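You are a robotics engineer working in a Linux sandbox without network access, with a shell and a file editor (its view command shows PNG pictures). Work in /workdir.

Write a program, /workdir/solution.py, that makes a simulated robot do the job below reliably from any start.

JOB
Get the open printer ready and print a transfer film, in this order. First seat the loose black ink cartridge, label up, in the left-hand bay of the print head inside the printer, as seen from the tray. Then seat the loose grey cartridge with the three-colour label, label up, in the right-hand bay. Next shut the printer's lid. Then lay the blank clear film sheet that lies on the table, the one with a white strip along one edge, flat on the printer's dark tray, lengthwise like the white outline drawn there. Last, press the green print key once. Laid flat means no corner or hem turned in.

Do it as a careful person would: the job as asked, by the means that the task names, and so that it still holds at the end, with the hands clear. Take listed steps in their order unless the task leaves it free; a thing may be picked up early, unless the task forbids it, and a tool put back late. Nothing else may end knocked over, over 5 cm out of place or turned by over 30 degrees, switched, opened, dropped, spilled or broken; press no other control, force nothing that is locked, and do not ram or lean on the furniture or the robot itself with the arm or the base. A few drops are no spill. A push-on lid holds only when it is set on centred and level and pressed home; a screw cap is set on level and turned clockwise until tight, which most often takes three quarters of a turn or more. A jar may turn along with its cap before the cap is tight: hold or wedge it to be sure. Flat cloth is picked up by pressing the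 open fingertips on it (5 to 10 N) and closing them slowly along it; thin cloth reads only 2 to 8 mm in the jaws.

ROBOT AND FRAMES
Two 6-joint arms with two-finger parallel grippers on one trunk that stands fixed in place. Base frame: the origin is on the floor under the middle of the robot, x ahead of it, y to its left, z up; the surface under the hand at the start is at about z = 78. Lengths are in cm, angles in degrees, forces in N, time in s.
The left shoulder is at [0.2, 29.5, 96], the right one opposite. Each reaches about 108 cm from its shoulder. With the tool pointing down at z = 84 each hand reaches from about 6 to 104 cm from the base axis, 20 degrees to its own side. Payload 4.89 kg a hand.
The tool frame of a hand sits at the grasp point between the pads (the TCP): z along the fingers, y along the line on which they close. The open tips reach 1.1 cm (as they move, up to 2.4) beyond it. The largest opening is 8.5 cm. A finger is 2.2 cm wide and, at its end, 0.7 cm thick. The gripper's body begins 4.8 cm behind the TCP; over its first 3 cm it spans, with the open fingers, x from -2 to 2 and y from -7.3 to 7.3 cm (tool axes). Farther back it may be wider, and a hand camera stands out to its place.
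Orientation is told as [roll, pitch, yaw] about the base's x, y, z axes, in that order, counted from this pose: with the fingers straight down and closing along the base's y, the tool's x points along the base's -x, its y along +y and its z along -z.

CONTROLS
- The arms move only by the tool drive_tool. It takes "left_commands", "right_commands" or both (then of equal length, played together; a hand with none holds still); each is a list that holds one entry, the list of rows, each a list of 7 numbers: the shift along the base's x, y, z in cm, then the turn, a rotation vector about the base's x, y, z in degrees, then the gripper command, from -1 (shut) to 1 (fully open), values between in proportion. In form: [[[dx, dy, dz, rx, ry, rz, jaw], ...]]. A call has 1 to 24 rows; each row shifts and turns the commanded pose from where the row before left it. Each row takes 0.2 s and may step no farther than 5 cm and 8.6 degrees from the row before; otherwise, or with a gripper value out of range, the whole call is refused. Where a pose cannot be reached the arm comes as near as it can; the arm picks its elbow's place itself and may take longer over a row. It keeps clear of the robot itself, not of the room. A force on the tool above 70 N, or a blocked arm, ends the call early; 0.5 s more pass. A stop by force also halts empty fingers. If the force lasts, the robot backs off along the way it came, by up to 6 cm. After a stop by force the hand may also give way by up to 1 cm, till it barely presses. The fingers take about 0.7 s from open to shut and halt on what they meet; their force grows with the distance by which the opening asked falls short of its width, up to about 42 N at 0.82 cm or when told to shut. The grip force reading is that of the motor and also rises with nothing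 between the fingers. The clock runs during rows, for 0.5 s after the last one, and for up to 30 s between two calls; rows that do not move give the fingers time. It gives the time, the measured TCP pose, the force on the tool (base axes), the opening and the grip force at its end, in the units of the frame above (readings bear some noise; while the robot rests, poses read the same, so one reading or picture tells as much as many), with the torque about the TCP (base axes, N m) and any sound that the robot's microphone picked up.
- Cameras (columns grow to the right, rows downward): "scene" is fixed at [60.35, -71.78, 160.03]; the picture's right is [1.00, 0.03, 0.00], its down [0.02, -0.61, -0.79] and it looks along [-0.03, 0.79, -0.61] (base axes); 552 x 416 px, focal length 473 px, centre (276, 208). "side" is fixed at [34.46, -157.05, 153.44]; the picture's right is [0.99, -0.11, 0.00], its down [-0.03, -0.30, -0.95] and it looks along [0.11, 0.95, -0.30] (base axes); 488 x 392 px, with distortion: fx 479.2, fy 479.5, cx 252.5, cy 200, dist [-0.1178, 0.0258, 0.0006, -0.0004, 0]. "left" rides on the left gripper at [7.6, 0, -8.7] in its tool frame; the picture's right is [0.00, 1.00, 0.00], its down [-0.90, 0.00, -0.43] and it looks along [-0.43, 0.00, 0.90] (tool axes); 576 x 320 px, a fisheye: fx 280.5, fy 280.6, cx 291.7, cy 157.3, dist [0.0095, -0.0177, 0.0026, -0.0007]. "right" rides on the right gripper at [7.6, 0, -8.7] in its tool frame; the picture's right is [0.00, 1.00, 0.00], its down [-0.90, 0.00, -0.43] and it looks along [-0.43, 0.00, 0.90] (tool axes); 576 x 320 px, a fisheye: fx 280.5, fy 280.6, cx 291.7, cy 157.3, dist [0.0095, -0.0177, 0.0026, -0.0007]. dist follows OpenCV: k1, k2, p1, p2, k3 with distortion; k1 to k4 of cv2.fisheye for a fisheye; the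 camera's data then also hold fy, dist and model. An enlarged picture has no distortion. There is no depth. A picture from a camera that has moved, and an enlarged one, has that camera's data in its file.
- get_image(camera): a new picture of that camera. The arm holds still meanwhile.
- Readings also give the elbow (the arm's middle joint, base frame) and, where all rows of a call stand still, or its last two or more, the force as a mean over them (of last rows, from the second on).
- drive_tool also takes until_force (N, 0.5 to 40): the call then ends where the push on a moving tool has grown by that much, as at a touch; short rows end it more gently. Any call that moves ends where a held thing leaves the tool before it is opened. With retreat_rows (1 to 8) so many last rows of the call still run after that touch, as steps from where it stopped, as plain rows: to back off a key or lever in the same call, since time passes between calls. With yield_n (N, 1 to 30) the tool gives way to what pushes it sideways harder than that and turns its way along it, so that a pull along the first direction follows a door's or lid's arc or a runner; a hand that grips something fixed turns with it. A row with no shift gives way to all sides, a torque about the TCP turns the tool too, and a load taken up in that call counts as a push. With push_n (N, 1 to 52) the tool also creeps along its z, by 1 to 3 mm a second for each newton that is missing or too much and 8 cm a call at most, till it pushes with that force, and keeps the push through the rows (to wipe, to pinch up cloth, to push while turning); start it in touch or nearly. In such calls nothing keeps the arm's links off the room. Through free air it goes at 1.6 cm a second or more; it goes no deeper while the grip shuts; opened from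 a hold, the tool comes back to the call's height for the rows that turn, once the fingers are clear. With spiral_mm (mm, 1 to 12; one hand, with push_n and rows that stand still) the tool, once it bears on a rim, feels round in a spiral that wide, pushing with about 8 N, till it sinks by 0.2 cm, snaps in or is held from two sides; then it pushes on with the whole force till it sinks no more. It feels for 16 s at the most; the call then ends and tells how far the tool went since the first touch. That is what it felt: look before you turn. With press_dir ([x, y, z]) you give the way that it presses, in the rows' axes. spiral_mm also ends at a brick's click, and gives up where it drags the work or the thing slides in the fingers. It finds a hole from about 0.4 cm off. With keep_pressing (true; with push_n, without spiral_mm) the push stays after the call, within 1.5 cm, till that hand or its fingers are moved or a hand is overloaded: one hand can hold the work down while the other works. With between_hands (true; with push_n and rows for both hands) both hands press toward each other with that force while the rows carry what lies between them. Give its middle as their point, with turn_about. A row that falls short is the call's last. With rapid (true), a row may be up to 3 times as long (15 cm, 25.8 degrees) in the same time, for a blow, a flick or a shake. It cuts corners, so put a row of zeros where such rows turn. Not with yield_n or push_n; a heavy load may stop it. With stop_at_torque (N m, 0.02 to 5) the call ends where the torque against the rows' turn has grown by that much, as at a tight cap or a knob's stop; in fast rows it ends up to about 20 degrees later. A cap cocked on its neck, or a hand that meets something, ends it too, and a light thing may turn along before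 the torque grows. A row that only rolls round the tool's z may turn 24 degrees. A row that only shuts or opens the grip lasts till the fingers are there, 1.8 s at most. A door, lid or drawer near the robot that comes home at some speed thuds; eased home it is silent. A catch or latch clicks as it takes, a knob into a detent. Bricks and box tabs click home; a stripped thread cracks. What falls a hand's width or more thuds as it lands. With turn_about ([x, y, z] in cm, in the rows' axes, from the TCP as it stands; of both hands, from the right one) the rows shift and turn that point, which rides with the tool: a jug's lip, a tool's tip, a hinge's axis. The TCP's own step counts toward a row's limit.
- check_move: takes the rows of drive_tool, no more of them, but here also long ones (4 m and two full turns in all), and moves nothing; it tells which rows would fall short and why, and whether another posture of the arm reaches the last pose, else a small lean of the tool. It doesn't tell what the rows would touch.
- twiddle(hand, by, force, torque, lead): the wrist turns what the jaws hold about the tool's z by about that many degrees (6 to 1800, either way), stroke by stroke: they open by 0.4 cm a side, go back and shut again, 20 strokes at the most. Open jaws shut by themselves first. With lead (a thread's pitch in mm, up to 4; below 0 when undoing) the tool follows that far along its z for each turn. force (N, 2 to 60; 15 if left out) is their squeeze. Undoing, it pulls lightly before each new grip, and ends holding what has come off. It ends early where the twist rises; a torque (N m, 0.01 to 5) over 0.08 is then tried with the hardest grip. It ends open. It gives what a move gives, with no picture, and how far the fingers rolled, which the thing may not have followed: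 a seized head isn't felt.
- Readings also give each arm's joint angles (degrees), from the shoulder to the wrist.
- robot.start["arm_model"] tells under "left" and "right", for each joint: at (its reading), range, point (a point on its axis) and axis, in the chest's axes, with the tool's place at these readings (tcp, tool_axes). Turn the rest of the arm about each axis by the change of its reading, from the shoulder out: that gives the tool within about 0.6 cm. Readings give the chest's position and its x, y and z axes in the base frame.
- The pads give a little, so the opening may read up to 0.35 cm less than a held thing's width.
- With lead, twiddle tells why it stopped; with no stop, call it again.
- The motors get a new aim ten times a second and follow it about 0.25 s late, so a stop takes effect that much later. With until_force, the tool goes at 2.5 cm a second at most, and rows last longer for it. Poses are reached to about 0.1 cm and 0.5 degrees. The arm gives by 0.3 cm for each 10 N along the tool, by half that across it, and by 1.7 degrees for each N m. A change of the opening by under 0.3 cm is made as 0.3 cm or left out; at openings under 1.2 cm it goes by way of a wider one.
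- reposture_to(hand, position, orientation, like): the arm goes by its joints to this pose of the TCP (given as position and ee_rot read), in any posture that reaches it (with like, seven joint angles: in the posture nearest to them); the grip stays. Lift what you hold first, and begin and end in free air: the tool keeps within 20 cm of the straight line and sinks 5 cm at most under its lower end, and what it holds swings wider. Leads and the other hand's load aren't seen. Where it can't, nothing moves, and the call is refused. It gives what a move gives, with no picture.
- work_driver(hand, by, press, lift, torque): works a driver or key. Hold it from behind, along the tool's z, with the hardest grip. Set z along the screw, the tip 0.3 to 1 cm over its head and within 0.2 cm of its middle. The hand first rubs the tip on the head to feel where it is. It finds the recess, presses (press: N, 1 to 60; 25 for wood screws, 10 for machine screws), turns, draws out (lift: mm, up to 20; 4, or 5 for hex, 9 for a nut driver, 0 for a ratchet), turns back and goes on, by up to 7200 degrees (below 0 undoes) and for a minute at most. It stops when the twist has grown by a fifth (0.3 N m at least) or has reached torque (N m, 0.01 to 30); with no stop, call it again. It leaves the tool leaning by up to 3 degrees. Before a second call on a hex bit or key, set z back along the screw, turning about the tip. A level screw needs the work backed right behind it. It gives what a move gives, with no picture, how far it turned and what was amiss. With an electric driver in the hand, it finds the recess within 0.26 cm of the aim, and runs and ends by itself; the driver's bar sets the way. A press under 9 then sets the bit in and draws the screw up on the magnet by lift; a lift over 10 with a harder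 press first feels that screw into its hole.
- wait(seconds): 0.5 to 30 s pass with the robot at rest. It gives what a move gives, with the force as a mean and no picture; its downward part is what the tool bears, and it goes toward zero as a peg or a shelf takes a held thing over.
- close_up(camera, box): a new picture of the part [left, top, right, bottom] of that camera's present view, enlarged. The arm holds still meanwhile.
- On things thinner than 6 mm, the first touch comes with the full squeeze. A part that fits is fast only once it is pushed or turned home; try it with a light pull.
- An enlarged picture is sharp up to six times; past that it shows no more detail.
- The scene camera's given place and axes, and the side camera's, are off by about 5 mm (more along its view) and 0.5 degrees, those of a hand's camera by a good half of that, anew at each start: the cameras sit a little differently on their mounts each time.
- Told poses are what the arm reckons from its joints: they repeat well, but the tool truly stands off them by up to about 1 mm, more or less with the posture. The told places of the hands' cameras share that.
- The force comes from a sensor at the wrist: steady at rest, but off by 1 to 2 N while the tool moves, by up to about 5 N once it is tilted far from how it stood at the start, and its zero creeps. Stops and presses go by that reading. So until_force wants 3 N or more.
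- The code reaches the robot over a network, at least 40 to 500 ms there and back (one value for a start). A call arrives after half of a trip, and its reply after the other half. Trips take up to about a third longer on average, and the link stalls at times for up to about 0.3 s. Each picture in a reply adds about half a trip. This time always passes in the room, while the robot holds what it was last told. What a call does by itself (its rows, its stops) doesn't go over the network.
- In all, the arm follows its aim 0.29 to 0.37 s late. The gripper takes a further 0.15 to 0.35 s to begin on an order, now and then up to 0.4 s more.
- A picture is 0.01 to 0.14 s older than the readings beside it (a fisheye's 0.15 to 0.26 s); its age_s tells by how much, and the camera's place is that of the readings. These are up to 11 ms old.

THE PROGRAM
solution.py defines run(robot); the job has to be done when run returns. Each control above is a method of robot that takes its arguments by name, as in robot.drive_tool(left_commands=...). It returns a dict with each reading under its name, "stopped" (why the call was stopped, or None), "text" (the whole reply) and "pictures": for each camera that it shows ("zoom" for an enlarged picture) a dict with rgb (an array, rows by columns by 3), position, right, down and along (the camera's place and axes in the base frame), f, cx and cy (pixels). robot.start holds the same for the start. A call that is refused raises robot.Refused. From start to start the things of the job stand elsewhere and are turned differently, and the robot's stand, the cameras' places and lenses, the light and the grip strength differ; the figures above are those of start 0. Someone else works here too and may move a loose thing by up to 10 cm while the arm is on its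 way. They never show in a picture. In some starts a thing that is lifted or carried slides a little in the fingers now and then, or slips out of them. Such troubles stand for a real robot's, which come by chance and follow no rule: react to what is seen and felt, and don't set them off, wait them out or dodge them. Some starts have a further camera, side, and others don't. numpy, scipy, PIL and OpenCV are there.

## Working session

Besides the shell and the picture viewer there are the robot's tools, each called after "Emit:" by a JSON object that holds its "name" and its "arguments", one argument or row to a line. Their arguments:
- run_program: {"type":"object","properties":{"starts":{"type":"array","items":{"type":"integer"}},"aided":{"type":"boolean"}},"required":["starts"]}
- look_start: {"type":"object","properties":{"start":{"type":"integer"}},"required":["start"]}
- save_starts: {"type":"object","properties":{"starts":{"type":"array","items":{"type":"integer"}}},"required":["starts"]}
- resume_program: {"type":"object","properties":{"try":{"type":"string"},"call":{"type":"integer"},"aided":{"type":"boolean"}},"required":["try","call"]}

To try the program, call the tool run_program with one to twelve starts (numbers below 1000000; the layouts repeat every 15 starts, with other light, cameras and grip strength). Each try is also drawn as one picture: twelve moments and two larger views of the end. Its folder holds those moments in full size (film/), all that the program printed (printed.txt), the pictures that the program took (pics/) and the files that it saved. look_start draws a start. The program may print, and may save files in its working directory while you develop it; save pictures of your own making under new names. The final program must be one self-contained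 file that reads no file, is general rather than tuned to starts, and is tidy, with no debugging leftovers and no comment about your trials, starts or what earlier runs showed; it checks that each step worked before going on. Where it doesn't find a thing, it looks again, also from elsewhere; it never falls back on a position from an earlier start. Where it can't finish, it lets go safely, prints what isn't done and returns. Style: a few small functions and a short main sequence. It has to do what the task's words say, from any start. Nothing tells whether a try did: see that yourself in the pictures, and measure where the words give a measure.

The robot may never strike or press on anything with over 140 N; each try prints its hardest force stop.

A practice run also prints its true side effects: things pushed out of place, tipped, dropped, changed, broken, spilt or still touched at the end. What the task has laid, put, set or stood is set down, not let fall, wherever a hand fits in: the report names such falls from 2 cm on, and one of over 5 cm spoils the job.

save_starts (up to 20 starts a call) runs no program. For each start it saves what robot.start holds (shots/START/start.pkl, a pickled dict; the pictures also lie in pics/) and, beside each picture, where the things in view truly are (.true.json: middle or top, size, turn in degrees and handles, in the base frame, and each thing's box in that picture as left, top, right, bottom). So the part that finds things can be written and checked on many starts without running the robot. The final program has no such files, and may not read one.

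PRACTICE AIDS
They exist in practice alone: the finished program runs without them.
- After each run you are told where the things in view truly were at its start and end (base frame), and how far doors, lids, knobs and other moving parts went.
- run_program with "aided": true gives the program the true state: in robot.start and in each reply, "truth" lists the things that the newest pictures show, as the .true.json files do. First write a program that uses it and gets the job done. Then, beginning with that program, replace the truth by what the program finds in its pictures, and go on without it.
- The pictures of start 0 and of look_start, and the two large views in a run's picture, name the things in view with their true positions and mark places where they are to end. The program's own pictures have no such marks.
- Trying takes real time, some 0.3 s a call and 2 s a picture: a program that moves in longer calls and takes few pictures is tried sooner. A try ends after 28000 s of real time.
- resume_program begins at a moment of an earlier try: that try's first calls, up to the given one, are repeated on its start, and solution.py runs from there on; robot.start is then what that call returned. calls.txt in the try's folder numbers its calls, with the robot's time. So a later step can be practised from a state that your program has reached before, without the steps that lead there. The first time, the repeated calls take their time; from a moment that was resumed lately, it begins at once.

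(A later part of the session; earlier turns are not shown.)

Emit:
{"name": "run_program", "arguments": {
  "starts": [43,44,45,46,47,48,49,50,51,52,53,54],
  "aided": true
}}

```text
start 43: the program ran to its end; ended at 740 s after 300 calls; force stops 0; side effects: none; picture: runs/026_start43/film.png
truly, at the start (base frame, cm): black ink cartridge middle [46.3, 30.1, 80.9], turned -138.0 degrees; black cartridge bay top [89.8, 13.0, 84.0], turned -90.0 degrees; colour ink cartridge middle [44.7, 37.9, 80.9], turned 104.0 degrees; colour cartridge bay top [89.8, 6.0, 84.0], turned -90.0 degrees; printer lid middle [101.0, -1.0, 101.8], turned to 105.0 degrees (shut 0.0, open 105.0); blank film middle [35.0, -1.0, 78.0], its own corners [[45.5, -15.9, 78.0], [24.5, -15.9, 78.0], [24.5, 13.8, 78.0], [45.5, 13.8, 78.0]], 100% lying open; printer tray top [68.5, -1.0, 81.5], turned -90.0 degrees; print key middle [62.0, -18.3, 83.1], slid to -0.0 (shut 0.0, open 0.2); power key middle [55.0, -18.3, 83.1], slid to -0.0 (shut 0.0, open 0.2)
truly, at the end (base frame, cm): black ink cartridge middle [89.9, 13.1, 86.9], turned -90.0 degrees; colour ink cartridge middle [89.9, 6.1, 86.9], turned -90.0 degrees; colour cartridge bay top [89.8, 6.0, 84.0], turned -90.0 degrees; printer lid middle [90.4, -1.0, 92.4], turned to -0.0 degrees (shut 0.0, open 105.0); blank film middle [68.4, -1.2, 81.5], its own corners [[53.5, -11.7, 81.5], [53.5, 9.3, 81.5], [83.2, 9.3, 81.5], [83.2, -11.7, 81.5]], 100% lying open; printer tray top [68.6, -1.0, 81.5], turned -90.0 degrees; print key middle [62.0, -18.3, 83.1], slid to -0.0 (shut 0.0, open 0.2); printer tray middle [68.6, -1.0, 81.1], slid to 0.06 (shut 0.0, open 34.8); power key middle [55.0, -18.3,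 83.1], slid to -0.0 (shut 0.0, open 0.2); clean key middle [69.0, -18.3, 83.1], slid to -0.0 (shut 0.0, open 0.2); plant spray bottle trigger middle [76.4, 27.0, 96.0], turned to -0.0 degrees (shut 0.0, open 20.0); print head middle [91.8, 9.5, 84.7], slid to 0.0 (shut 0.0, open 21.0); plant spray bottle middle [79.5, 27.0, 89.2], turned 0.0 degrees; dryer switch middle [65.5, -35.5, 83.6], turned to -11.0 degrees (shut -11.0, open 11.0); craft dryer middle [66.5, -35.5, 80.6], turned -90.0 degrees
truly, parts that move: printer lid turns from 0 (shut) to 105 (open) degrees: 105 at the start, -0 to 105 on the way, -0 at the end; print key slides from 0 (shut) to 2 (open) mm: -0 at the start, -0 to 1.3 on the way, -0 at the end; power key slides from 0 (shut) to 2 (open) mm: -0 at the start, -0 to -0 on the way, -0 at the end; plant spray bottle trigger turns from 0 (shut) to 20 (open) degrees: -0 at the start, -0 to -0 on the way, -0 at the end; printer tray slides from 0 (shut) to 348 (open) mm: 0 at the start, 0 to 283.3 on the way, 0.6 at the end; clean key slides from 0 (shut) to 2 (open) mm: -0 at the start, -0 to -0 on the way, -0 at the end; print head slides from 0 (shut) to 210 (open) mm: 0 at the start, 0 to 208.4 on the way, 0 at the end; dryer switch turns from -11 (shut) to 11 (open) degrees: -11 at the start, -11 to -11 on the way, -11 at the end

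start 44: the program ran to its end; ended at 463 s after 225 calls; force stops 0; side effects: none; picture: runs/026_start44/film.png
truly, at the start (base frame, cm): black ink cartridge middle [30.2, 16.5, 80.9], turned 104.0 degrees; black cartridge bay top [84.8, 13.0, 84.0], turned -90.0 degrees; colour ink cartridge middle [28.3, 33.1, 80.9], turned 90.0 degrees; colour cartridge bay top [84.8, 6.0, 84.0], turned -90.0 degrees; printer lid middle [96.0, -1.0, 101.8], turned to 105.0 degrees (shut 0.0, open 105.0); blank film middle [30.0, -1.0, 78.0], its own corners [[40.5, -15.9, 78.0], [19.5, -15.9, 78.0], [19.5, 13.8, 78.0], [40.5, 13.8, 78.0]], 100% lying open; printer tray top [63.5, -1.0, 81.5], turned -90.0 degrees; print key middle [57.0, -18.3, 83.1], slid to -0.0 (shut 0.0, open 0.2)
truly, at the end (base frame, cm): black ink cartridge middle [84.7, 13.0, 86.9], turned -90.0 degrees; colour ink cartridge middle [84.9, 6.0, 86.9], turned -90.0 degrees; colour cartridge bay top [84.8, 5.9, 84.0], turned -90.0 degrees; printer lid middle [85.4, -1.0, 92.4], turned to -0.0 degrees (shut 0.0, open 105.0); blank film middle [63.5, -1.1, 81.5], its own corners [[48.7, -11.7, 81.5], [48.6, 9.3, 81.5], [78.3, 9.4, 81.5], [78.4, -11.6, 81.5]], 100% lying open; printer tray top [63.6, -1.0, 81.5], turned -90.0 degrees; print key middle [57.0, -18.3, 83.1], slid to -0.0 (shut 0.0, open 0.2); printer tray middle [63.6, -1.0, 81.1], slid to 0.08 (shut 0.0, open 34.8); power key middle [50.0, -18.3, 83.1], slid to -0.0 (shut 0.0, open 0.2); clean key middle [64.0, -18.3, 83.1], slid to -0.0 (shut 0.0, open 0.2); plant spray bottle trigger middle [71.4, 27.0, 96.0], turned to -0.0 degrees (shut 0.0, open 20.0); print head middle [86.8, 9.4, 84.7], slid to 0.04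 (shut 0.0, open 21.0); plant spray bottle middle [74.5, 27.0, 89.2], turned 0.0 degrees; dryer switch middle [60.5, -35.5, 83.6], turned to -11.0 degrees (shut -11.0, open 11.0); craft dryer middle [61.5, -35.5, 80.6], turned -90.0 degrees
truly, parts that move: printer lid turns from 0 (shut) to 105 (open) degrees: 105 at the start, -0 to 105 on the way, -0 at the end; print key slides from 0 (shut) to 2 (open) mm: -0 at the start, -0 to 1.3 on the way, -0 at the end; plant spray bottle trigger turns from 0 (shut) to 20 (open) degrees: -0 at the start, -0 to -0 on the way, -0 at the end; printer tray slides from 0 (shut) to 348 (open) mm: 0 at the start, 0 to 281.9 on the way, 0.8 at the end; clean key slides from 0 (shut) to 2 (open) mm: -0 at the start, -0 to -0 on the way, -0 at the end; power key slides from 0 (shut) to 2 (open) mm: -0 at the start, -0 to -0 on the way, -0 at the end; print head slides from 0 (shut) to 210 (open) mm: 0 at the start, 0 to 205.3 on the way, 0.4 at the end; dryer switch turns from -11 (shut) to 11 (open) degrees: -11 at the start, -11 to -11 on the way, -11 at the end

start 45: the program ran to its end; ended at 436 s after 218 calls; force stops 0; side effects: none; picture: runs/026_start45/film.png
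truly, at the start (base frame, cm): black ink cartridge middle [42.1, 19.0, 80.9], turned -81.0 degrees; black cartridge bay top [84.8, 13.0, 84.0], turned -90.0 degrees; colour ink cartridge middle [29.2, 29.9, 80.9], turned -143.0 degrees; colour cartridge bay top [84.8, 6.0, 84.0], turned -90.0 degrees; printer lid middle [96.0, -1.0, 101.8], turned to 105.0 degrees (shut 0.0, open 105.0); blank film middle [30.0, -1.0, 78.0], its own corners [[40.5, -15.8, 78.0], [19.5, -15.8, 78.0], [19.5, 13.8, 78.0], [40.5, 13.8, 78.0]], 100% lying open; printer tray top [63.5, -1.0, 81.5], turned -90.0 degrees; print key middle [57.0, -18.2, 83.1], slid to -0.0 (shut 0.0, open 0.2); plant spray bottle trigger middle [71.4, 27.0, 96.0], turned to -0.0 degrees (shut 0.0, open 20.0)
truly, at the end (base frame, cm): black ink cartridge middle [84.8, 12.9, 86.9], turned -90.0 degrees; black cartridge bay top [84.8, 13.0, 84.0], turned -90.0 degrees; colour ink cartridge middle [84.8, 6.1, 86.9], turned -90.0 degrees; colour cartridge bay top [84.8, 6.0, 84.0], turned -90.0 degrees; printer lid middle [85.4, -1.0, 92.4], turned to -0.0 degrees (shut 0.0, open 105.0); blank film middle [63.6, -1.0, 81.6], its own corners [[48.8, -11.4, 81.5], [48.8, 9.6, 81.5], [78.5, 9.4, 81.5], [78.4, -11.6, 81.6]], 100% lying open; printer tray top [63.6, -1.0, 81.5], turned -90.0 degrees; print key middle [57.0, -18.2, 83.1], slid to -0.0 (shut 0.0, open 0.2); printer tray middle [63.6, -1.0, 81.1], slid to 0.06 (shut 0.0, open 34.8); power key middle [50.0, -18.2, 83.1], slid to -0.0 (shut 0.0, open 0.2); clean key middle [64.0, -18.2, 83.1], slid to -0.0 (shut 0.0, open 0.2); plant spray bottle trigger middle [71.4, 27.0, 96.0], turned to -0.0 degrees (shut 0.0, open 20.0); plant spray bottle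 middle [74.5, 27.0, 89.2], turned 0.0 degrees; print head middle [86.8, 9.5, 84.7], slid to 0.04 (shut 0.0, open 21.0); dryer switch middle [60.5, -35.5, 83.6], turned to -11.0 degrees (shut -11.0, open 11.0); craft dryer middle [61.5, -35.5, 80.6], turned -90.0 degrees
truly, parts that move: printer lid turns from 0 (shut) to 105 (open) degrees: 105 at the start, -0 to 105 on the way, -0 at the end; print key slides from 0 (shut) to 2 (open) mm: -0 at the start, -0 to 1.1 on the way, -0 at the end; plant spray bottle trigger turns from 0 (shut) to 20 (open) degrees: -0 at the start, -0 to -0 on the way, -0 at the end; printer tray slides from 0 (shut) to 348 (open) mm: 0 at the start, 0 to 270.3 on the way, 0.6 at the end; clean key slides from 0 (shut) to 2 (open) mm: -0 at the start, -0 to -0 on the way, -0 at the end; power key slides from 0 (shut) to 2 (open) mm: -0 at the start, -0 to -0 on the way, -0 at the end; print head slides from 0 (shut) to 210 (open) mm: 0 at the start, 0 to 209.8 on the way, 0.4 at the end; dryer switch turns from -11 (shut) to 11 (open) degrees: -11 at the start, -11 to -11 on the way, -11 at the end

start 46: the program ran to its end; ended at 421 s after 224 calls; force stops 0; side effects: none; picture: runs/026_start46/film.png
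truly, at the start (base frame, cm): black ink cartridge middle [39.4, 27.3, 80.9], turned -1.0 degrees; black cartridge bay top [84.8, 13.0, 84.0], turned -90.0 degrees; colour ink cartridge middle [30.7, 26.3, 80.9], turned -120.0 degrees; colour cartridge bay top [84.8, 6.0, 84.0], turned -90.0 degrees; printer lid middle [96.0, -1.0, 101.8], turned to 105.0 degrees (shut 0.0, open 105.0); blank film middle [30.0, -1.0, 78.0], its own corners [[40.5, -15.8, 78.0], [19.5, -15.8, 78.0], [19.5, 13.8, 78.0], [40.5, 13.8, 78.0]], 100% lying open; printer tray top [63.5, -1.0, 81.5], turned -90.0 degrees; print key middle [57.0, -18.2, 83.1], slid to -0.0 (shut 0.0, open 0.2); power key middle [50.0, -18.2, 83.1], slid to -0.0 (shut 0.0, open 0.2); clean key middle [64.0, -18.2, 83.1], slid to -0.0 (shut 0.0, open 0.2)
truly, at the end (base frame, cm): black ink cartridge middle [84.9, 13.1, 86.9], turned -90.0 degrees; black cartridge bay top [84.8, 13.0, 84.0], turned -90.0 degrees; colour ink cartridge middle [84.8, 6.1, 86.9], turned -90.0 degrees; colour cartridge bay top [84.8, 6.0, 84.0], turned -90.0 degrees; printer lid middle [85.4, -1.0, 92.4], turned to -0.0 degrees (shut 0.0, open 105.0); blank film middle [63.5, -1.0, 81.5], its own corners [[48.7, -11.6, 81.5], [48.7, 9.4, 81.5], [78.4, 9.5, 81.5], [78.4, -11.5, 81.5]], 100% lying open; printer tray top [63.6, -1.0, 81.5], turned -90.0 degrees; print key middle [57.0, -18.2, 83.1], slid to -0.0 (shut 0.0, open 0.2); printer tray middle [63.6, -1.0, 81.1], slid to 0.06 (shut 0.0, open 34.8); power key middle [50.0, -18.2, 83.1], slid to -0.0 (shut 0.0, open 0.2); clean key middle [64.0, -18.2, 83.1], slid to -0.0 (shut 0.0, open 0.2); plant spray bottle trigger middle [71.4, 27.0, 96.0], turned to -0.0 degrees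 (shut 0.0, open 20.0); print head middle [86.8, 9.5, 84.7], slid to 0.04 (shut 0.0, open 21.0); plant spray bottle middle [74.5, 27.0, 89.2], turned 0.0 degrees; dryer switch middle [60.5, -35.5, 83.6], turned to -11.0 degrees (shut -11.0, open 11.0); craft dryer middle [61.5, -35.5, 80.6], turned -90.0 degrees
truly, parts that move: printer lid turns from 0 (shut) to 105 (open) degrees: 105 at the start, -0 to 105 on the way, -0 at the end; print key slides from 0 (shut) to 2 (open) mm: -0 at the start, -0 to 1.1 on the way, -0 at the end; power key slides from 0 (shut) to 2 (open) mm: -0 at the start, -0 to -0 on the way, -0 at the end; clean key slides from 0 (shut) to 2 (open) mm: -0 at the start, -0 to -0 on the way, -0 at the end; plant spray bottle trigger turns from 0 (shut) to 20 (open) degrees: -0 at the start, -0 to -0 on the way, -0 at the end; printer tray slides from 0 (shut) to 348 (open) mm: 0 at the start, 0 to 282.5 on the way, 0.6 at the end; print head slides from 0 (shut) to 210 (open) mm: 0 at the start, 0 to 207.8 on the way, 0.4 at the end; dryer switch turns from -11 (shut) to 11 (open) degrees: -11 at the start, -11 to -11 on the way, -11 at the end

start 47: the program ran to its end; ended at 395 s after 215 calls; force stops 0; side effects: none; picture: runs/026_start47/film.png
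truly, at the start (base frame, cm): black ink cartridge middle [40.1, 35.0, 80.9], turned -22.0 degrees; black cartridge bay top [84.8, 13.0, 84.0], turned -90.0 degrees; colour ink cartridge middle [36.1, 16.7, 80.9], turned -33.0 degrees; colour cartridge bay top [84.8, 6.0, 84.0], turned -90.0 degrees; printer lid middle [96.0, -1.0, 101.8], turned to 105.0 degrees (shut 0.0, open 105.0); blank film middle [30.0, -1.0, 78.0], its own corners [[40.5, -15.9, 78.0], [19.5, -15.9, 78.0], [19.5, 13.8, 78.0], [40.5, 13.8, 78.0]], 100% lying open; printer tray top [63.5, -1.0, 81.5], turned -90.0 degrees; print key middle [57.0, -18.3, 83.1], slid to -0.0 (shut 0.0, open 0.2); plant spray bottle trigger middle [71.4, 27.0, 96.0], turned to -0.0 degrees (shut 0.0, open 20.0); lamp arm middle [90.3, 38.7, 122.6], turned to 0.0 degrees (shut 0.0, open 80.0); power key middle [50.0, -18.3, 83.1], slid to -0.0 (shut 0.0, open 0.2); round brush middle [74.3, 35.8, 88.9], turned -17.0 degrees
truly, at the end (base frame, cm): black ink cartridge middle [84.7, 12.8, 86.9], turned -90.0 degrees; colour ink cartridge middle [84.8, 5.8, 86.9], turned -90.0 degrees; colour cartridge bay top [84.8, 5.9, 84.0], turned -90.0 degrees; printer lid middle [85.4, -1.0, 92.4], turned to -0.0 degrees (shut 0.0, open 105.0); blank film middle [63.2, -1.3, 81.5], its own corners [[48.4, -11.9, 81.5], [48.3, 9.1, 81.5], [78.0, 9.2, 81.5], [78.1, -11.8, 81.5]], 100% lying open; printer tray top [63.6, -1.0, 81.5], turned -90.0 degrees; print key middle [57.0, -18.3, 83.1], slid to -0.0 (shut 0.0, open 0.2); printer tray middle [63.6, -1.0, 81.1], slid to 0.07 (shut 0.0, open 34.8); power key middle [50.0, -18.3, 83.1], slid to -0.0 (shut 0.0, open 0.2); clean key middle [64.0, -18.3, 83.1], slid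 to -0.0 (shut 0.0, open 0.2); plant spray bottle trigger middle [71.4, 27.0, 96.0], turned to -0.0 degrees (shut 0.0, open 20.0); print head middle [86.8, 9.4, 84.7], slid to 0.04 (shut 0.0, open 21.0); plant spray bottle middle [74.5, 27.0, 89.2], turned 0.0 degrees; dryer switch middle [60.5, -35.5, 83.6], turned to -11.0 degrees (shut -11.0, open 11.0); craft dryer middle [61.5, -35.5, 80.6], turned -90.0 degrees
truly, parts that move: printer lid turns from 0 (shut) to 105 (open) degrees: 105 at the start, -0 to 105 on the way, -0 at the end; print key slides from 0 (shut) to 2 (open) mm: -0 at the start, -0 to 1.5 on the way, -0 at the end; plant spray bottle trigger turns from 0 (shut) to 20 (open) degrees: -0 at the start, -0 to -0 on the way, -0 at the end; lamp arm turns from 0 (shut) to 80 (open) degrees: 0 at the start, 0 to 0 on the way, 0 at the end; power key slides from 0 (shut) to 2 (open) mm: -0 at the start, -0 to -0 on the way, -0 at the end; printer tray slides from 0 (shut) to 348 (open) mm: 0 at the start, 0 to 278.4 on the way, 0.7 at the end; clean key slides from 0 (shut) to 2 (open) mm: -0 at the start, -0 to -0 on the way, -0 at the end; print head slides from 0 (shut) to 210 (open) mm: 0 at the start, 0 to 209.8 on the way, 0.4 at the end

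start 48: the program ran to its end; ended at 428 s after 223 calls; force stops 0; side effects: none; picture: runs/026_start48/film.png
truly, at the start (base frame, cm): black ink cartridge middle [39.3, 17.4, 80.9], turned 171.0 degrees; black cartridge bay top [84.8, 13.0, 84.0], turned -90.0 degrees; colour ink cartridge middle [33.0, 37.3, 80.9], turned -112.0 degrees; colour cartridge bay top [84.8, 6.0, 84.0], turned -90.0 degrees; printer lid middle [96.0, -1.0, 101.8], turned to 105.0 degrees (shut 0.0, open 105.0); blank film middle [30.0, -1.0, 78.0], its own corners [[40.5, -15.9, 78.0], [19.5, -15.9, 78.0], [19.5, 13.8, 78.0], [40.5, 13.8, 78.0]], 100% lying open; printer tray top [63.5, -1.0, 81.5], turned -90.0 degrees; print key middle [57.0, -18.3, 83.1], slid to -0.0 (shut 0.0, open 0.2); plant spray bottle trigger middle [71.4, 27.0, 96.0], turned to -0.0 degrees (shut 0.0, open 20.0)
truly, at the end (base frame, cm): black ink cartridge middle [84.8, 13.1, 86.9], turned -90.0 degrees; colour ink cartridge middle [84.7, 6.0, 86.9], turned -90.0 degrees; colour cartridge bay top [84.8, 6.0, 84.0], turned -90.0 degrees; printer lid middle [85.4, -1.0, 92.4], turned to -0.0 degrees (shut 0.0, open 105.0); blank film middle [63.5, -0.9, 81.5], its own corners [[48.6, -11.3, 81.5], [48.7, 9.7, 81.5], [78.4, 9.5, 81.5], [78.3, -11.5, 81.5]], 100% lying open; printer tray top [63.6, -1.0, 81.5], turned -90.0 degrees; print key middle [57.0, -18.3, 83.1], slid to -0.0 (shut 0.0, open 0.2); printer tray middle [63.6, -1.0, 81.1], slid to 0.08 (shut 0.0, open 34.8); power key middle [50.0, -18.3, 83.1], slid to -0.0 (shut 0.0, open 0.2); clean key middle [64.0, -18.3, 83.1], slid to -0.0 (shut 0.0, open 0.2); plant spray bottle trigger middle [71.4, 27.0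, 96.0], turned to -0.0 degrees (shut 0.0, open 20.0); plant spray bottle middle [74.5, 27.0, 89.2], turned 0.0 degrees; print head middle [86.8, 9.5, 84.7], slid to 0.01 (shut 0.0, open 21.0); dryer switch middle [60.5, -35.5, 83.6], turned to -11.0 degrees (shut -11.0, open 11.0); craft dryer middle [61.5, -35.5, 80.6], turned -90.0 degrees
truly, parts that move: printer lid turns from 0 (shut) to 105 (open) degrees: 105 at the start, -0 to 105 on the way, -0 at the end; print key slides from 0 (shut) to 2 (open) mm: -0 at the start, -0 to 1.4 on the way, -0 at the end; plant spray bottle trigger turns from 0 (shut) to 20 (open) degrees: -0 at the start, -0 to -0 on the way, -0 at the end; printer tray slides from 0 (shut) to 348 (open) mm: 0 at the start, 0 to 269 on the way, 0.8 at the end; clean key slides from 0 (shut) to 2 (open) mm: -0 at the start, -0 to -0 on the way, -0 at the end; power key slides from 0 (shut) to 2 (open) mm: -0 at the start, -0 to -0 on the way, -0 at the end; print head slides from 0 (shut) to 210 (open) mm: 0 at the start, 0 to 207.8 on the way, 0.1 at the end; dryer switch turns from -11 (shut) to 11 (open) degrees: -11 at the start, -11 to -11 on the way, -11 at the end

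start 49: the program ran to its end; ended at 404 s after 215 calls; force stops 0; side effects: none; picture: runs/026_start49/film.png
truly, at the start (base frame, cm): black ink cartridge middle [49.0, 25.0, 80.9], turned -90.0 degrees; black cartridge bay top [89.8, 13.0, 84.0], turned -90.0 degrees; colour ink cartridge middle [47.3, 43.7, 80.9], turned 173.0 degrees; colour cartridge bay top [89.8, 6.0, 84.0], turned -90.0 degrees; printer lid middle [101.0, -1.0, 101.8], turned to 105.0 degrees (shut 0.0, open 105.0); blank film middle [35.0, -1.0, 78.0], its own corners [[45.5, -15.9, 78.0], [24.5, -15.9, 78.0], [24.5, 13.8, 78.0], [45.5, 13.8, 78.0]], 100% lying open; printer tray top [68.5, -1.0, 81.5], turned -90.0 degrees; print key middle [62.0, -18.3, 83.1], slid to -0.0 (shut 0.0, open 0.2); plant spray bottle trigger middle [76.4, 27.0, 96.0], turned to -0.0 degrees (shut 0.0, open 20.0); power key middle [55.0, -18.3, 83.1], slid to -0.0 (shut 0.0, open 0.2)
truly, at the end (base frame, cm): black ink cartridge middle [89.7, 13.0, 86.9], turned -90.0 degrees; black cartridge bay top [89.8, 12.9, 84.0], turned -90.0 degrees; colour ink cartridge middle [89.9, 6.0, 86.9], turned -90.0 degrees; colour cartridge bay top [89.8, 5.9, 84.0], turned -90.0 degrees; printer lid middle [90.4, -1.0, 92.4], turned to -0.0 degrees (shut 0.0, open 105.0); blank film middle [68.2, -1.0, 81.5], its own corners [[53.3, -11.4, 81.5], [53.4, 9.6, 81.5], [83.1, 9.5, 81.5], [83.0, -11.5, 81.5]], 100% lying open; printer tray top [68.6, -1.0, 81.5], turned -90.0 degrees; print key middle [62.0, -18.3, 83.1], slid to -0.0 (shut 0.0, open 0.2); printer tray middle [68.6, -1.0, 81.1], slid to 0.06 (shut 0.0, open 34.8); power key middle [55.0, -18.3, 83.1], slid to -0.0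 (shut 0.0, open 0.2); clean key middle [69.0, -18.3, 83.1], slid to -0.0 (shut 0.0, open 0.2); plant spray bottle trigger middle [76.4, 27.0, 96.0], turned to -0.0 degrees (shut 0.0, open 20.0); plant spray bottle middle [79.5, 27.0, 89.2], turned 0.0 degrees; print head middle [91.8, 9.4, 84.7], slid to 0.04 (shut 0.0, open 21.0); dryer switch middle [65.5, -35.5, 83.6], turned to -11.0 degrees (shut -11.0, open 11.0); craft dryer middle [66.5, -35.5, 80.6], turned -90.0 degrees
truly, parts that move: printer lid turns from 0 (shut) to 105 (open) degrees: 105 at the start, -0 to 105 on the way, -0 at the end; print key slides from 0 (shut) to 2 (open) mm: -0 at the start, -0 to 1.3 on the way, -0 at the end; plant spray bottle trigger turns from 0 (shut) to 20 (open) degrees: -0 at the start, -0 to -0 on the way, -0 at the end; power key slides from 0 (shut) to 2 (open) mm: -0 at the start, -0 to -0 on the way, -0 at the end; printer tray slides from 0 (shut) to 348 (open) mm: 0 at the start, 0 to 276.9 on the way, 0.6 at the end; clean key slides from 0 (shut) to 2 (open) mm: -0 at the start, -0 to -0 on the way, -0 at the end; print head slides from 0 (shut) to 210 (open) mm: 0 at the start, 0 to 209.7 on the way, 0.4 at the end; dryer switch turns from -11 (shut) to 11 (open) degrees: -11 at the start, -11 to -11 on the way, -11 at the end

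start 50: the program ran to its end; ended at 481 s after 261 calls; force stops 0; side effects: none; picture: runs/026_start50/film.png
truly, at the start (base frame, cm): black ink cartridge middle [45.5, 27.0, 80.9], turned 20.0 degrees; black cartridge bay top [89.8, 18.0, 84.0], turned -90.0 degrees; colour ink cartridge middle [31.8, 19.5, 80.9], turned -94.0 degrees; colour cartridge bay top [89.8, 11.0, 84.0], turned -90.0 degrees; printer lid middle [101.0, 4.0, 101.8], turned to 105.0 degrees (shut 0.0, open 105.0); blank film middle [35.0, 4.0, 78.0], its own corners [[45.5, -10.9, 78.0], [24.5, -10.8, 78.0], [24.5, 18.9, 78.0], [45.5, 18.8, 78.0]], 100% lying open; printer tray top [68.5, 4.0, 81.5], turned -90.0 degrees; print key middle [62.0, -13.3, 83.1], slid to -0.0 (shut 0.0, open 0.2); power key middle [55.0, -13.3, 83.1], slid to -0.0 (shut 0.0, open 0.2); clean key middle [69.0, -13.3, 83.1], slid to -0.0 (shut 0.0, open 0.2)
truly, at the end (base frame, cm): black ink cartridge middle [89.8, 17.9, 86.9], turned -90.0 degrees; black cartridge bay top [89.8, 17.9, 84.0], turned -90.0 degrees; colour ink cartridge middle [89.8, 10.9, 86.9], turned -90.0 degrees; colour cartridge bay top [89.8, 10.9, 84.0], turned -90.0 degrees; printer lid middle [90.4, 4.0, 92.4], turned to -0.0 degrees (shut 0.0, open 105.0); blank film middle [68.7, 4.0, 81.5], its own corners [[53.9, -6.6, 81.5], [53.8, 14.4, 81.5], [83.5, 14.5, 81.5], [83.6, -6.5, 81.5]], 100% lying open; printer tray top [68.6, 4.0, 81.5], turned -90.0 degrees; print key middle [62.0, -13.3, 83.1], slid to -0.0 (shut 0.0, open 0.2); printer tray middle [68.6, 4.0, 81.1], slid to 0.08 (shut 0.0, open 34.8); power key middle [55.0, -13.3, 83.1], slid to -0.0 (shut 0.0, open 0.2); clean key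 middle [69.0, -13.3, 83.1], slid to -0.0 (shut 0.0, open 0.2); plant spray bottle trigger middle [76.4, 32.0, 96.0], turned to -0.0 degrees (shut 0.0, open 20.0); print head middle [91.8, 14.4, 84.7], slid to 0.04 (shut 0.0, open 21.0); plant spray bottle middle [79.5, 32.0, 89.2], turned 0.0 degrees; dryer switch middle [65.5, -30.5, 83.6], turned to -11.0 degrees (shut -11.0, open 11.0); craft dryer middle [66.5, -30.5, 80.6], turned -90.0 degrees
truly, parts that move: printer lid turns from 0 (shut) to 105 (open) degrees: 105 at the start, -0 to 105 on the way, -0 at the end; print key slides from 0 (shut) to 2 (open) mm: -0 at the start, -0 to 1.3 on the way, -0 at the end; power key slides from 0 (shut) to 2 (open) mm: -0 at the start, -0 to -0 on the way, -0 at the end; clean key slides from 0 (shut) to 2 (open) mm: -0 at the start, -0 to -0 on the way, -0 at the end; printer tray slides from 0 (shut) to 348 (open) mm: 0 at the start, 0 to 285.6 on the way, 0.8 at the end; plant spray bottle trigger turns from 0 (shut) to 20 (open) degrees: -0 at the start, -0 to -0 on the way, -0 at the end; print head slides from 0 (shut) to 210 (open) mm: 0 at the start, 0 to 201.4 on the way, 0.4 at the end; dryer switch turns from -11 (shut) to 11 (open) degrees: -11 at the start, -11 to -11 on the way, -11 at the end

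start 51: the program ran to its end; ended at 696 s after 330 calls; force stops 0; side effects: none; picture: runs/026_start51/film.png
truly, at the start (base frame, cm): black ink cartridge middle [33.1, 25.5, 80.9], turned 137.0 degrees; black cartridge bay top [84.8, 18.0, 84.0], turned -90.0 degrees; colour ink cartridge middle [25.5, 25.1, 80.9], turned 134.0 degrees; colour cartridge bay top [84.8, 11.0, 84.0], turned -90.0 degrees; printer lid middle [96.0, 4.0, 101.8], turned to 105.0 degrees (shut 0.0, open 105.0); blank film middle [30.0, 4.0, 78.0], its own corners [[40.5, -10.9, 78.0], [19.5, -10.9, 78.0], [19.5, 18.8, 78.0], [40.5, 18.8, 78.0]], 100% lying open; printer tray top [63.5, 4.0, 81.5], turned -90.0 degrees; print key middle [57.0, -13.3, 83.1], slid to -0.0 (shut 0.0, open 0.2); plant spray bottle trigger middle [71.4, 32.0, 96.0], turned to -0.0 degrees (shut 0.0, open 20.0)
truly, at the end (base frame, cm): black ink cartridge middle [84.7, 18.0, 86.9], turned -90.0 degrees; colour ink cartridge middle [84.8, 11.0, 86.9], turned -90.0 degrees; colour cartridge bay top [84.8, 10.9, 84.0], turned -90.0 degrees; printer lid middle [85.4, 4.0, 92.4], turned to -0.0 degrees (shut 0.0, open 105.0); blank film middle [63.6, 4.0, 81.5], its own corners [[48.8, -6.7, 81.5], [48.6, 14.3, 81.5], [78.3, 14.6, 81.5], [78.5, -6.4, 81.5]], 100% lying open; printer tray top [63.6, 4.0, 81.5], turned -90.0 degrees; print key middle [57.0, -13.3, 83.1], slid to -0.0 (shut 0.0, open 0.2); printer tray middle [63.6, 4.0, 81.1], slid to 0.06 (shut 0.0, open 34.8); power key middle [50.0, -13.3, 83.1], slid to -0.0 (shut 0.0, open 0.2); clean key middle [64.0, -13.3, 83.1], slid to -0.0 (shut 0.0, open 0.2); plant spray bottle trigger middle [71.4, 32.0, 96.0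], turned to -0.0 degrees (shut 0.0, open 20.0); plant spray bottle middle [74.5, 32.0, 89.2], turned 0.0 degrees; print head middle [86.8, 14.4, 84.7], slid to 0.04 (shut 0.0, open 21.0); dryer switch middle [60.5, -30.5, 83.6], turned to -11.0 degrees (shut -11.0, open 11.0); craft dryer middle [61.5, -30.5, 80.6], turned -90.0 degrees
truly, parts that move: printer lid turns from 0 (shut) to 105 (open) degrees: 105 at the start, -0 to 105 on the way, -0 at the end; print key slides from 0 (shut) to 2 (open) mm: -0 at the start, -0 to 1.3 on the way, -0 at the end; plant spray bottle trigger turns from 0 (shut) to 20 (open) degrees: -0 at the start, -0 to -0 on the way, -0 at the end; printer tray slides from 0 (shut) to 348 (open) mm: 0 at the start, 0 to 283.5 on the way, 0.6 at the end; clean key slides from 0 (shut) to 2 (open) mm: -0 at the start, -0 to -0 on the way, -0 at the end; power key slides from 0 (shut) to 2 (open) mm: -0 at the start, -0 to -0 on the way, -0 at the end; print head slides from 0 (shut) to 210 (open) mm: 0 at the start, 0 to 199.6 on the way, 0.4 at the end; dryer switch turns from -11 (shut) to 11 (open) degrees: -11 at the start, -11 to -11 on the way, -11 at the end

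start 52: the program ran to its end; ended at 456 s after 219 calls; force stops 0; side effects: none; picture: runs/026_start52/film.png
truly, at the start (base frame, cm): black ink cartridge middle [38.4, 34.8, 80.9], turned 7.0 degrees; black cartridge bay top [84.8, 18.0, 84.0], turned -90.0 degrees; colour ink cartridge middle [30.4, 24.2, 80.9], turned -58.0 degrees; colour cartridge bay top [84.8, 11.0, 84.0], turned -90.0 degrees; printer lid middle [96.0, 4.0, 101.8], turned to 105.0 degrees (shut 0.0, open 105.0); blank film middle [30.0, 4.0, 78.0], its own corners [[40.5, -10.9, 78.0], [19.5, -10.9, 78.0], [19.5, 18.8, 78.0], [40.5, 18.8, 78.0]], 100% lying open; printer tray top [63.5, 4.0, 81.5], turned -90.0 degrees; print key middle [57.0, -13.3, 83.1], slid to -0.0 (shut 0.0, open 0.2)
truly, at the end (base frame, cm): black ink cartridge middle [84.7, 18.0, 86.9], turned -90.0 degrees; black cartridge bay top [84.8, 17.9, 84.0], turned -90.0 degrees; colour ink cartridge middle [84.7, 11.0, 86.9], turned -90.0 degrees; colour cartridge bay top [84.8, 10.9, 84.0], turned -90.0 degrees; printer lid middle [85.4, 4.0, 92.4], turned to -0.0 degrees (shut 0.0, open 105.0); blank film middle [63.6, 4.0, 81.6], its own corners [[48.7, -6.4, 81.5], [48.9, 14.6, 81.5], [78.6, 14.4, 81.5], [78.4, -6.6, 81.5]], 100% lying open; printer tray top [63.6, 4.0, 81.5], turned -90.0 degrees; print key middle [57.0, -13.3, 83.1], slid to -0.0 (shut 0.0, open 0.2); printer tray middle [63.6, 4.0, 81.1], slid to 0.07 (shut 0.0, open 34.8); power key middle [50.0, -13.3, 83.1], slid to -0.0 (shut 0.0, open 0.2); clean key middle [64.0, -13.3, 83.1], slid to -0.0 (shut 0.0, open 0.2); plant spray bottle trigger middle [71.4, 32.0, 96.0], turned to -0.0 degrees (shut 0.0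, open 20.0); print head middle [86.8, 14.4, 84.7], slid to 0.04 (shut 0.0, open 21.0); plant spray bottle middle [74.5, 32.0, 89.2], turned 0.0 degrees; dryer switch middle [60.5, -30.5, 83.6], turned to -11.0 degrees (shut -11.0, open 11.0); craft dryer middle [61.5, -30.5, 80.6], turned -90.0 degrees
truly, parts that move: printer lid turns from 0 (shut) to 105 (open) degrees: 105 at the start, -0 to 105 on the way, -0 at the end; print key slides from 0 (shut) to 2 (open) mm: -0 at the start, -0 to 1.3 on the way, -0 at the end; plant spray bottle trigger turns from 0 (shut) to 20 (open) degrees: -0 at the start, -0 to -0 on the way, -0 at the end; printer tray slides from 0 (shut) to 348 (open) mm: 0 at the start, 0 to 272.4 on the way, 0.7 at the end; clean key slides from 0 (shut) to 2 (open) mm: -0 at the start, -0 to -0 on the way, -0 at the end; power key slides from 0 (shut) to 2 (open) mm: -0 at the start, -0 to -0 on the way, -0 at the end; print head slides from 0 (shut) to 210 (open) mm: 0 at the start, 0 to 175.1 on the way, 0.4 at the end; dryer switch turns from -11 (shut) to 11 (open) degrees: -11 at the start, -11 to -11 on the way, -11 at the end

start 53: the program ran to its end; ended at 411 s after 222 calls; force stops 0; side effects: none; picture: runs/026_start53/film.png
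truly, at the start (base frame, cm): black ink cartridge middle [41.5, 28.3, 80.9], turned -84.0 degrees; black cartridge bay top [84.8, 13.0, 84.0], turned -90.0 degrees; colour ink cartridge middle [34.5, 36.3, 80.9], turned -95.0 degrees; colour cartridge bay top [84.8, 6.0, 84.0], turned -90.0 degrees; printer lid middle [96.0, -1.0, 101.8], turned to 105.0 degrees (shut 0.0, open 105.0); blank film middle [30.0, -1.0, 78.0], its own corners [[40.5, -15.9, 78.0], [19.5, -15.9, 78.0], [19.5, 13.8, 78.0], [40.5, 13.8, 78.0]], 100% lying open; printer tray top [63.5, -1.0, 81.5], turned -90.0 degrees; print key middle [57.0, -18.3, 83.1], slid to -0.0 (shut 0.0, open 0.2); power key middle [50.0, -18.3, 83.1], slid to -0.0 (shut 0.0, open 0.2)
truly, at the end (base frame, cm): black ink cartridge middle [84.8, 13.0, 86.9], turned -90.0 degrees; colour ink cartridge middle [84.7, 6.0, 86.9], turned -90.0 degrees; colour cartridge bay top [84.8, 5.9, 84.0], turned -90.0 degrees; printer lid middle [85.4, -1.0, 92.4], turned to -0.0 degrees (shut 0.0, open 105.0); blank film middle [63.6, -0.9, 81.5], its own corners [[48.7, -11.3, 81.5], [48.8, 9.7, 81.5], [78.5, 9.5, 81.5], [78.4, -11.5, 81.5]], 100% lying open; printer tray top [63.6, -1.0, 81.5], turned -90.0 degrees; print key middle [57.0, -18.3, 83.1], slid to -0.0 (shut 0.0, open 0.2); printer tray middle [63.6, -1.0, 81.1], slid to 0.08 (shut 0.0, open 34.8); power key middle [50.0, -18.3, 83.1], slid to -0.0 (shut 0.0, open 0.2); clean key middle [64.0, -18.3, 83.1], slid to -0.0 (shut 0.0, open 0.2); plant spray bottle trigger middle [71.4, 27.0, 96.0], turned to -0.0 degrees (shut 0.0, open 20.0); plant spray bottle middle [74.5, 27.0, 89.2], turned 0.0 degrees; print head middle [86.8, 9.4, 84.7], slid to 0.04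 (shut 0.0, open 21.0); dryer switch middle [60.5, -35.5, 83.6], turned to -11.0 degrees (shut -11.0, open 11.0); craft dryer middle [61.5, -35.5, 80.6], turned -90.0 degrees
truly, parts that move: printer lid turns from 0 (shut) to 105 (open) degrees: 105 at the start, -0 to 105 on the way, -0 at the end; print key slides from 0 (shut) to 2 (open) mm: -0 at the start, -0 to 1.4 on the way, -0 at the end; power key slides from 0 (shut) to 2 (open) mm: -0 at the start, -0 to -0 on the way, -0 at the end; plant spray bottle trigger turns from 0 (shut) to 20 (open) degrees: -0 at the start, -0 to -0 on the way, -0 at the end; printer tray slides from 0 (shut) to 348 (open) mm: 0 at the start, 0 to 275.9 on the way, 0.8 at the end; clean key slides from 0 (shut) to 2 (open) mm: -0 at the start, -0 to -0 on the way, -0 at the end; print head slides from 0 (shut) to 210 (open) mm: 0 at the start, 0 to 208.4 on the way, 0.4 at the end; dryer switch turns from -11 (shut) to 11 (open) degrees: -11 at the start, -11 to -11 on the way, -11 at the end

start 54: the program ran to its end; ended at 496 s after 261 calls; force stops 0; side effects: none; picture: runs/026_start54/film.png
truly, at the start (base frame, cm): black ink cartridge middle [38.9, 30.7, 80.9], turned 93.0 degrees; black cartridge bay top [84.8, 13.0, 84.0], turned -90.0 degrees; colour ink cartridge middle [36.9, 22.9, 80.9], turned -158.0 degrees; colour cartridge bay top [84.8, 6.0, 84.0], turned -90.0 degrees; printer lid middle [96.0, -1.0, 101.8], turned to 105.0 degrees (shut 0.0, open 105.0); blank film middle [30.0, -1.0, 78.0], its own corners [[40.5, -15.9, 78.0], [19.5, -15.9, 78.0], [19.5, 13.8, 78.0], [40.5, 13.8, 78.0]], 100% lying open; printer tray top [63.5, -1.0, 81.5], turned -90.0 degrees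; print key middle [57.0, -18.3, 83.1], slid to -0.0 (shut 0.0, open 0.2); plant spray bottle trigger middle [71.4, 27.0, 96.0], turned to -0.0 degrees (shut 0.0, open 20.0); power key middle [50.0, -18.3, 83.1], slid to -0.0 (shut 0.0, open 0.2)
truly, at the end (base frame, cm): black ink cartridge middle [84.8, 13.0, 86.9], turned -90.0 degrees; colour ink cartridge middle [84.7, 6.0, 86.9], turned -90.0 degrees; colour cartridge bay top [84.8, 5.9, 84.0], turned -90.0 degrees; printer lid middle [85.4, -1.0, 92.4], turned to -0.0 degrees (shut 0.0, open 105.0); blank film middle [63.6, -1.0, 81.5], its own corners [[48.7, -11.3, 81.5], [48.9, 9.7, 81.5], [78.6, 9.4, 81.5], [78.3, -11.6, 81.5]], 100% lying open; printer tray top [63.6, -1.0, 81.5], turned -90.0 degrees; print key middle [57.0, -18.3, 83.1], slid to -0.0 (shut 0.0, open 0.2); printer tray middle [63.6, -1.0, 81.1], slid to 0.08 (shut 0.0, open 34.8); power key middle [50.0, -18.3, 83.1], slid to -0.0 (shut 0.0, open 0.2); clean key middle [64.0, -18.3, 83.1], slid to -0.0 (shut 0.0, open 0.2); plant spray bottle trigger middle [71.4, 27.0, 96.0], turned to -0.0 degrees (shut 0.0, open 20.0); print head middle [86.8, 9.4, 84.7], slid to 0.04 (shut 0.0, open 21.0); plant spray bottle middle [74.5, 27.0, 89.2], turned 0.0 degrees; dryer switch middle [60.5, -35.5, 83.6], turned to -11.0 degrees (shut -11.0, open 11.0); craft dryer middle [61.5, -35.5, 80.6], turned -90.0 degrees
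truly, parts that move: printer lid turns from 0 (shut) to 105 (open) degrees: 105 at the start, -0 to 105 on the way, -0 at the end; print key slides from 0 (shut) to 2 (open) mm: -0 at the start, -0 to 1.3 on the way, -0 at the end; plant spray bottle trigger turns from 0 (shut) to 20 (open) degrees: -0 at the start, -0 to -0 on the way, -0 at the end; power key slides from 0 (shut) to 2 (open) mm: -0 at the start, -0 to -0 on the way, -0 at the end; printer tray slides from 0 (shut) to 348 (open) mm: 0 at the start, 0 to 275.5 on the way, 0.8 at the end; clean key slides from 0 (shut) to 2 (open) mm: -0 at the start, -0 to -0 on the way, -0 at the end; print head slides from 0 (shut) to 210 (open) mm: 0 at the start, 0 to 209.7 on the way, 0.4 at the end; dryer switch turns from -11 (shut) to 11 (open) degrees: -11 at the start, -11 to -11 on the way, -11 at the end
```

```bash
cd /workdir && cp sol.py sol_026.py && python3 sm.py 026 | cut -c1-250; grep -h "shut_lid/touch" runs/026*/log.txt | awk '{print $4,$5,$6}' | tail -0; for d in runs/026*; do grep "shut_lid/touch" $d/log.txt | tail -1 | cut -c1-90; done; grep -h "press_print/touch" runs/026*/log.txt | sed 's/stopped in.*row.s line//' | cut -c1-60,150-300 | head -12
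```

```text
== runs/026_start43
    seat_cartridge/carry_to_bay/grasp/take/touch/toward t 316.3 [44.91, 37.94, 85.84] [-0.5, -14.6, 67.5] F [-0.3, -0.9, 0.2] w 4.4 j7 60.5 stopped in row 24 (left hand): the force on the tool changed by as much as was asked; the comm
    !! seat_cartridge: the fingers met something on their way down
      then ["  PIC 32 seat_cartridge/find_cartridge/look_round ('black ', [89.9, 13.1, 86.9], -90.0, 0) ('colour', [44.8, 37.8, 80.9], 116.0, 0) ('blank ', [35.0, -1.0, 78.0], None, None)"]
    seat_cartridge/carry_to_bay/go/toward t 423.0 [79.22, 3.99, 98.59] [-0.2, -12.3, -0.1] F [-0.2, 0.3, -0.6] w 0.0 j7 18.7 stopped in row 4 (left hand): the held thing left the tool; the commanded pose is now the measured one
    !! seat_cartridge: the hand was stopped: stopped in row 4 (left hand): the held thing left the tool; the commanded pose is now the
      then ["  PIC 43 seat_cartridge/find_cartridge/look_round ('black ', [89.9, 13.1, 86.9], -90.0, 0) ('colour', [79.4, 4.0, 84.4], -93.0, 0) ('blank ', [35.0, -1.0, 78.0], None, None)"]
    min: printer 0.47 0.81 bay 0.98 survey None stand 0.57 0.91 close 0.79 held 0.64 seated 0.85 strip 0.97 0.98 0.61 slides 1
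== runs/026_start44
    min: printer 0.47 0.81 bay 1.0 survey None stand 0.61 0.82 close 0.73 held 0.66 seated 0.92 strip 0.99 1.0 0.68 slides 1
== runs/026_start45
    min: printer 0.46 0.82 bay 1.0 survey None stand 0.75 0.97 close 0.84 held 0.62 seated 0.89 strip 0.99 0.98 0.61 slides 1
== runs/026_start46
    min: printer 0.5 0.81 bay 1.0 survey None stand 0.77 0.87 close 0.88 held 0.7 seated 0.9 strip 0.97 1.0 0.8 slides 1
== runs/026_start47
    min: printer 0.45 0.8 bay 0.98 survey None stand 0.61 0.75 close 0.8 held 0.64 seated 0.9 strip 0.96 1.0 0.59 slides 0
== runs/026_start48
    min: printer 0.44 0.81 bay 0.98 survey None stand 0.71 0.88 close 0.41 held 0.66 seated 0.9 strip 0.96 1.0 0.59 slides 1
== runs/026_start49
    min: printer 0.43 0.81 bay 0.98 survey None stand 0.72 0.91 close 0.77 held 0.66 seated 0.89 strip 0.99 0.95 0.8 slides 0
== runs/026_start50
    seat_cartridge/carry_to_bay/go/toward t 215.1 [80.12, 9.03, 96.79] [0.1, -9.8, 0.2] F [-0.8, 0.4, 0.0] w 0.0 j7 15.3 stopped in row 4 (left hand): the held thing left the tool; the commanded pose is now the measured one
    !! seat_cartridge: the hand was stopped: stopped in row 4 (left hand): the held thing left the tool; the commanded pose is now the
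      then ["  PIC 36 seat_cartridge/find_cartridge/look_round ('black ', [89.8, 17.9, 86.9], -90.0, 0) ('colour', [77.7, 8.9, 84.4], -92.0, 0) ('blank ', [35.0, 4.0, 78.0], None, None)"]
    min: printer 0.48 0.8 bay 1.0 survey None stand 0.63 0.82 close 0.74 held 0.49 seated 0.92 strip 0.96 1.0 0.52 slides 1
== runs/026_start51
    seat_cartridge/carry_to_bay/go/toward t 117.3 [40.32, 19.81, 91.22] [-0.1, 0.8, -86.8] F [0.5, -0.2, 0.2] w 0.0 j7 -72.6 stopped in row 9 (left hand): the held thing left the tool; the commanded pose is now the measured one
    !! seat_cartridge: the hand was stopped: stopped in row 9 (left hand): the held thing left the tool; the commanded pose is now the
      then ["  PIC 19 seat_cartridge/find_cartridge/look_round ('black ', [32.5, 16.7, 79.3], 108.0, 90) ('colour', [25.5, 25.1, 80.9], 134.0, 0) ('blank ', [30.0, 4.0, 78.0], None, None)"]
    seat_cartridge/carry_to_bay/go/toward t 419.8 [74.48, 9.02, 90.99] [-0.1, 1.3, 0.2] F [0.2, -0.1, -0.4] w 0.0 j7 15.6 stopped in row 11 (left hand): the held thing left the tool; the commanded pose is now the measured one
    !! seat_cartridge: the hand was stopped: stopped in row 11 (left hand): the held thing left the tool; the commanded pose is now th
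      then ["  PIC 50 seat_cartridge/find_cartridge/look_round ('black ', [84.7, 17.9, 86.9], -90.0, 0) ('colour', [68.8, 8.7, 84.4], -103.0, 0) ('blank ', [30.0, 4.0, 78.0], None, None)"]
    min: printer 0.48 0.81 bay 1.0 survey None stand 0.2 0.39 close 0.77 held 0.66 seated 0.92 strip 0.97 1.0 0.75 slides 1
== runs/026_start52
    min: printer 0.53 0.82 bay 1.0 survey None stand 0.7 0.86 close 0.86 held 0.7 seated 0.9 strip 0.96 1.0 0.75 slides 1
== runs/026_start53
    min: printer 0.43 0.82 bay 1.0 survey None stand 0.74 0.95 close 0.83 held 0.64 seated 0.91 strip 0.98 1.0 0.7 slides 1
== runs/026_start54
    seat_cartridge/carry_to_bay/go/toward t 122.9 [74.39, 3.88, 91.09] [-0.2, 0.9, -0.1] F [-0.1, 0.1, 0.3] w 0.0 j7 19.1 stopped in row 11 (left hand): the held thing left the tool; the commanded pose is now the measured one
    !! seat_cartridge: the hand was stopped: stopped in row 11 (left hand): the held thing left the tool; the commanded pose is now th
      then ["  PIC 20 seat_cartridge/find_cartridge/look_round ('black ', [71.5, 4.5, 84.4], -124.0, 0) ('colour', [36.9, 22.9, 80.9], -158.0, 0) ('blank ', [30.0, -1.0, 78.0], None, None)"]
    min: printer 0.39 0.8 bay 1.0 survey None stand 0.71 0.91 close 0.78 held 0.72 seated 0.9 strip 0.94 0.98 0.64 slides 1
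shut_lid/touch/toward t 608.9 [86.63, 2.94, 95.62] [-0.2, -25.1, 0.2] F [0.5, 1.1, 0.6] w 
shut_lid/touch/toward t 343.6 [81.42, 2.84, 95.63] [-0.2, -25.1, -0.1] F [-0.1, 0.1, 1.7] 
shut_lid/touch/toward t 316.8 [81.11, 3.09, 95.52] [0.0, -24.9, -0.2] F [0.0, 1.5, -1.0] w
shut_lid/touch/toward t 304.3 [81.67, 3.03, 95.73] [-0.2, -25.4, 0.5] F [0.3, -0.1, 1.7] w
shut_lid/touch/toward t 294.5 [81.38, 2.78, 95.61] [0.2, -25.1, -0.1] F [-1.0, 0.1, 0.2] w
shut_lid/touch/toward t 312.9 [81.41, 3.07, 95.68] [-0.2, -25.2, 0.4] F [0.9, 0.9, 0.8] w 
shut_lid/touch/toward t 306.4 [86.67, 3.11, 95.69] [0.0, -25.2, 0.1] F [3.2, 0.3, 2.0] w 0
shut_lid/touch/toward t 366.9 [86.65, 7.96, 95.63] [-0.1, -25.4, 0.6] F [-0.4, 0.1, 2.4] w
shut_lid/touch/toward t 576.2 [81.44, 8.12, 95.51] [0.0, -25.3, -0.2] F [0.9, 0.3, 1.8] w 
shut_lid/touch/toward t 335.7 [81.83, 8.1, 95.63] [0.0, -25.1, -0.2] F [0.4, 0.1, 1.2] w 0
shut_lid/touch/toward t 295.6 [81.52, 3.08, 95.63] [-0.2, -25.3, 0.2] F [1.0, 0.7, 1.6] w 
shut_lid/touch/toward t 378.6 [81.54, 2.67, 95.64] [0.0, -25.1, -0.1] F [-0.1, 0.6, 1.8] w
press_print/touch/toward t 709.7 [62.2, -18.37, 85.69] [0.0,he tool changed by as much as was asked; the commanded pose now lies on the row's lin heard: click
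press_print/touch/toward t 435.2 [56.97, -18.5, 85.74] [-0.1the tool changed by as much as was asked; the commanded pose now lies on the row's lin heard: click
press_print/touch/toward t 407.5 [56.7, -18.28, 85.62] [-0.2 the tool changed by as much as was asked; the commanded pose now lies on the row's lin heard: click
press_print/touch/toward t 387.6 [57.25, -18.34, 85.78] [-0.n the tool changed by as much as was asked; the commanded pose now lies on the row's lin heard: click
press_print/touch/toward t 361.7 [56.84, -18.53, 85.68] [-0.on the tool changed by as much as was asked; the commanded pose now lies on the row's lin heard: click
press_print/touch/toward t 401.9 [56.94, -18.27, 85.77] [0.1 the tool changed by as much as was asked; the commanded pose now lies on the row's lin heard: click
press_print/touch/toward t 371.3 [62.12, -18.22, 85.77] [0.0 the tool changed by as much as was asked; the commanded pose now lies on the row's lin heard: click
press_print/touch/toward t 448.8 [62.29, -13.42, 85.7] [0.0,the tool changed by as much as was asked; the commanded pose now lies on the row's lin heard: click
press_print/touch/toward t 662.1 [56.95, -13.19, 85.59] [-0.n the tool changed by as much as was asked; the commanded pose now lies on the row's lin heard: click
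press_print/touch/toward t 426.9 [57.32, -13.29, 85.7] [0.0,the tool changed by as much as was asked; the commanded pose now lies on the row's lin heard: click
press_print/touch/toward t 378.2 [57.09, -18.33, 85.7] [0.1,the tool changed by as much as was asked; the commanded pose now lies on the row's lin heard: click
press_print/touch/toward t 462.7 [56.98, -18.64, 85.68] [-0.on the tool changed by as much as was asked; the commanded pose now lies on the row's lin heard: click
```

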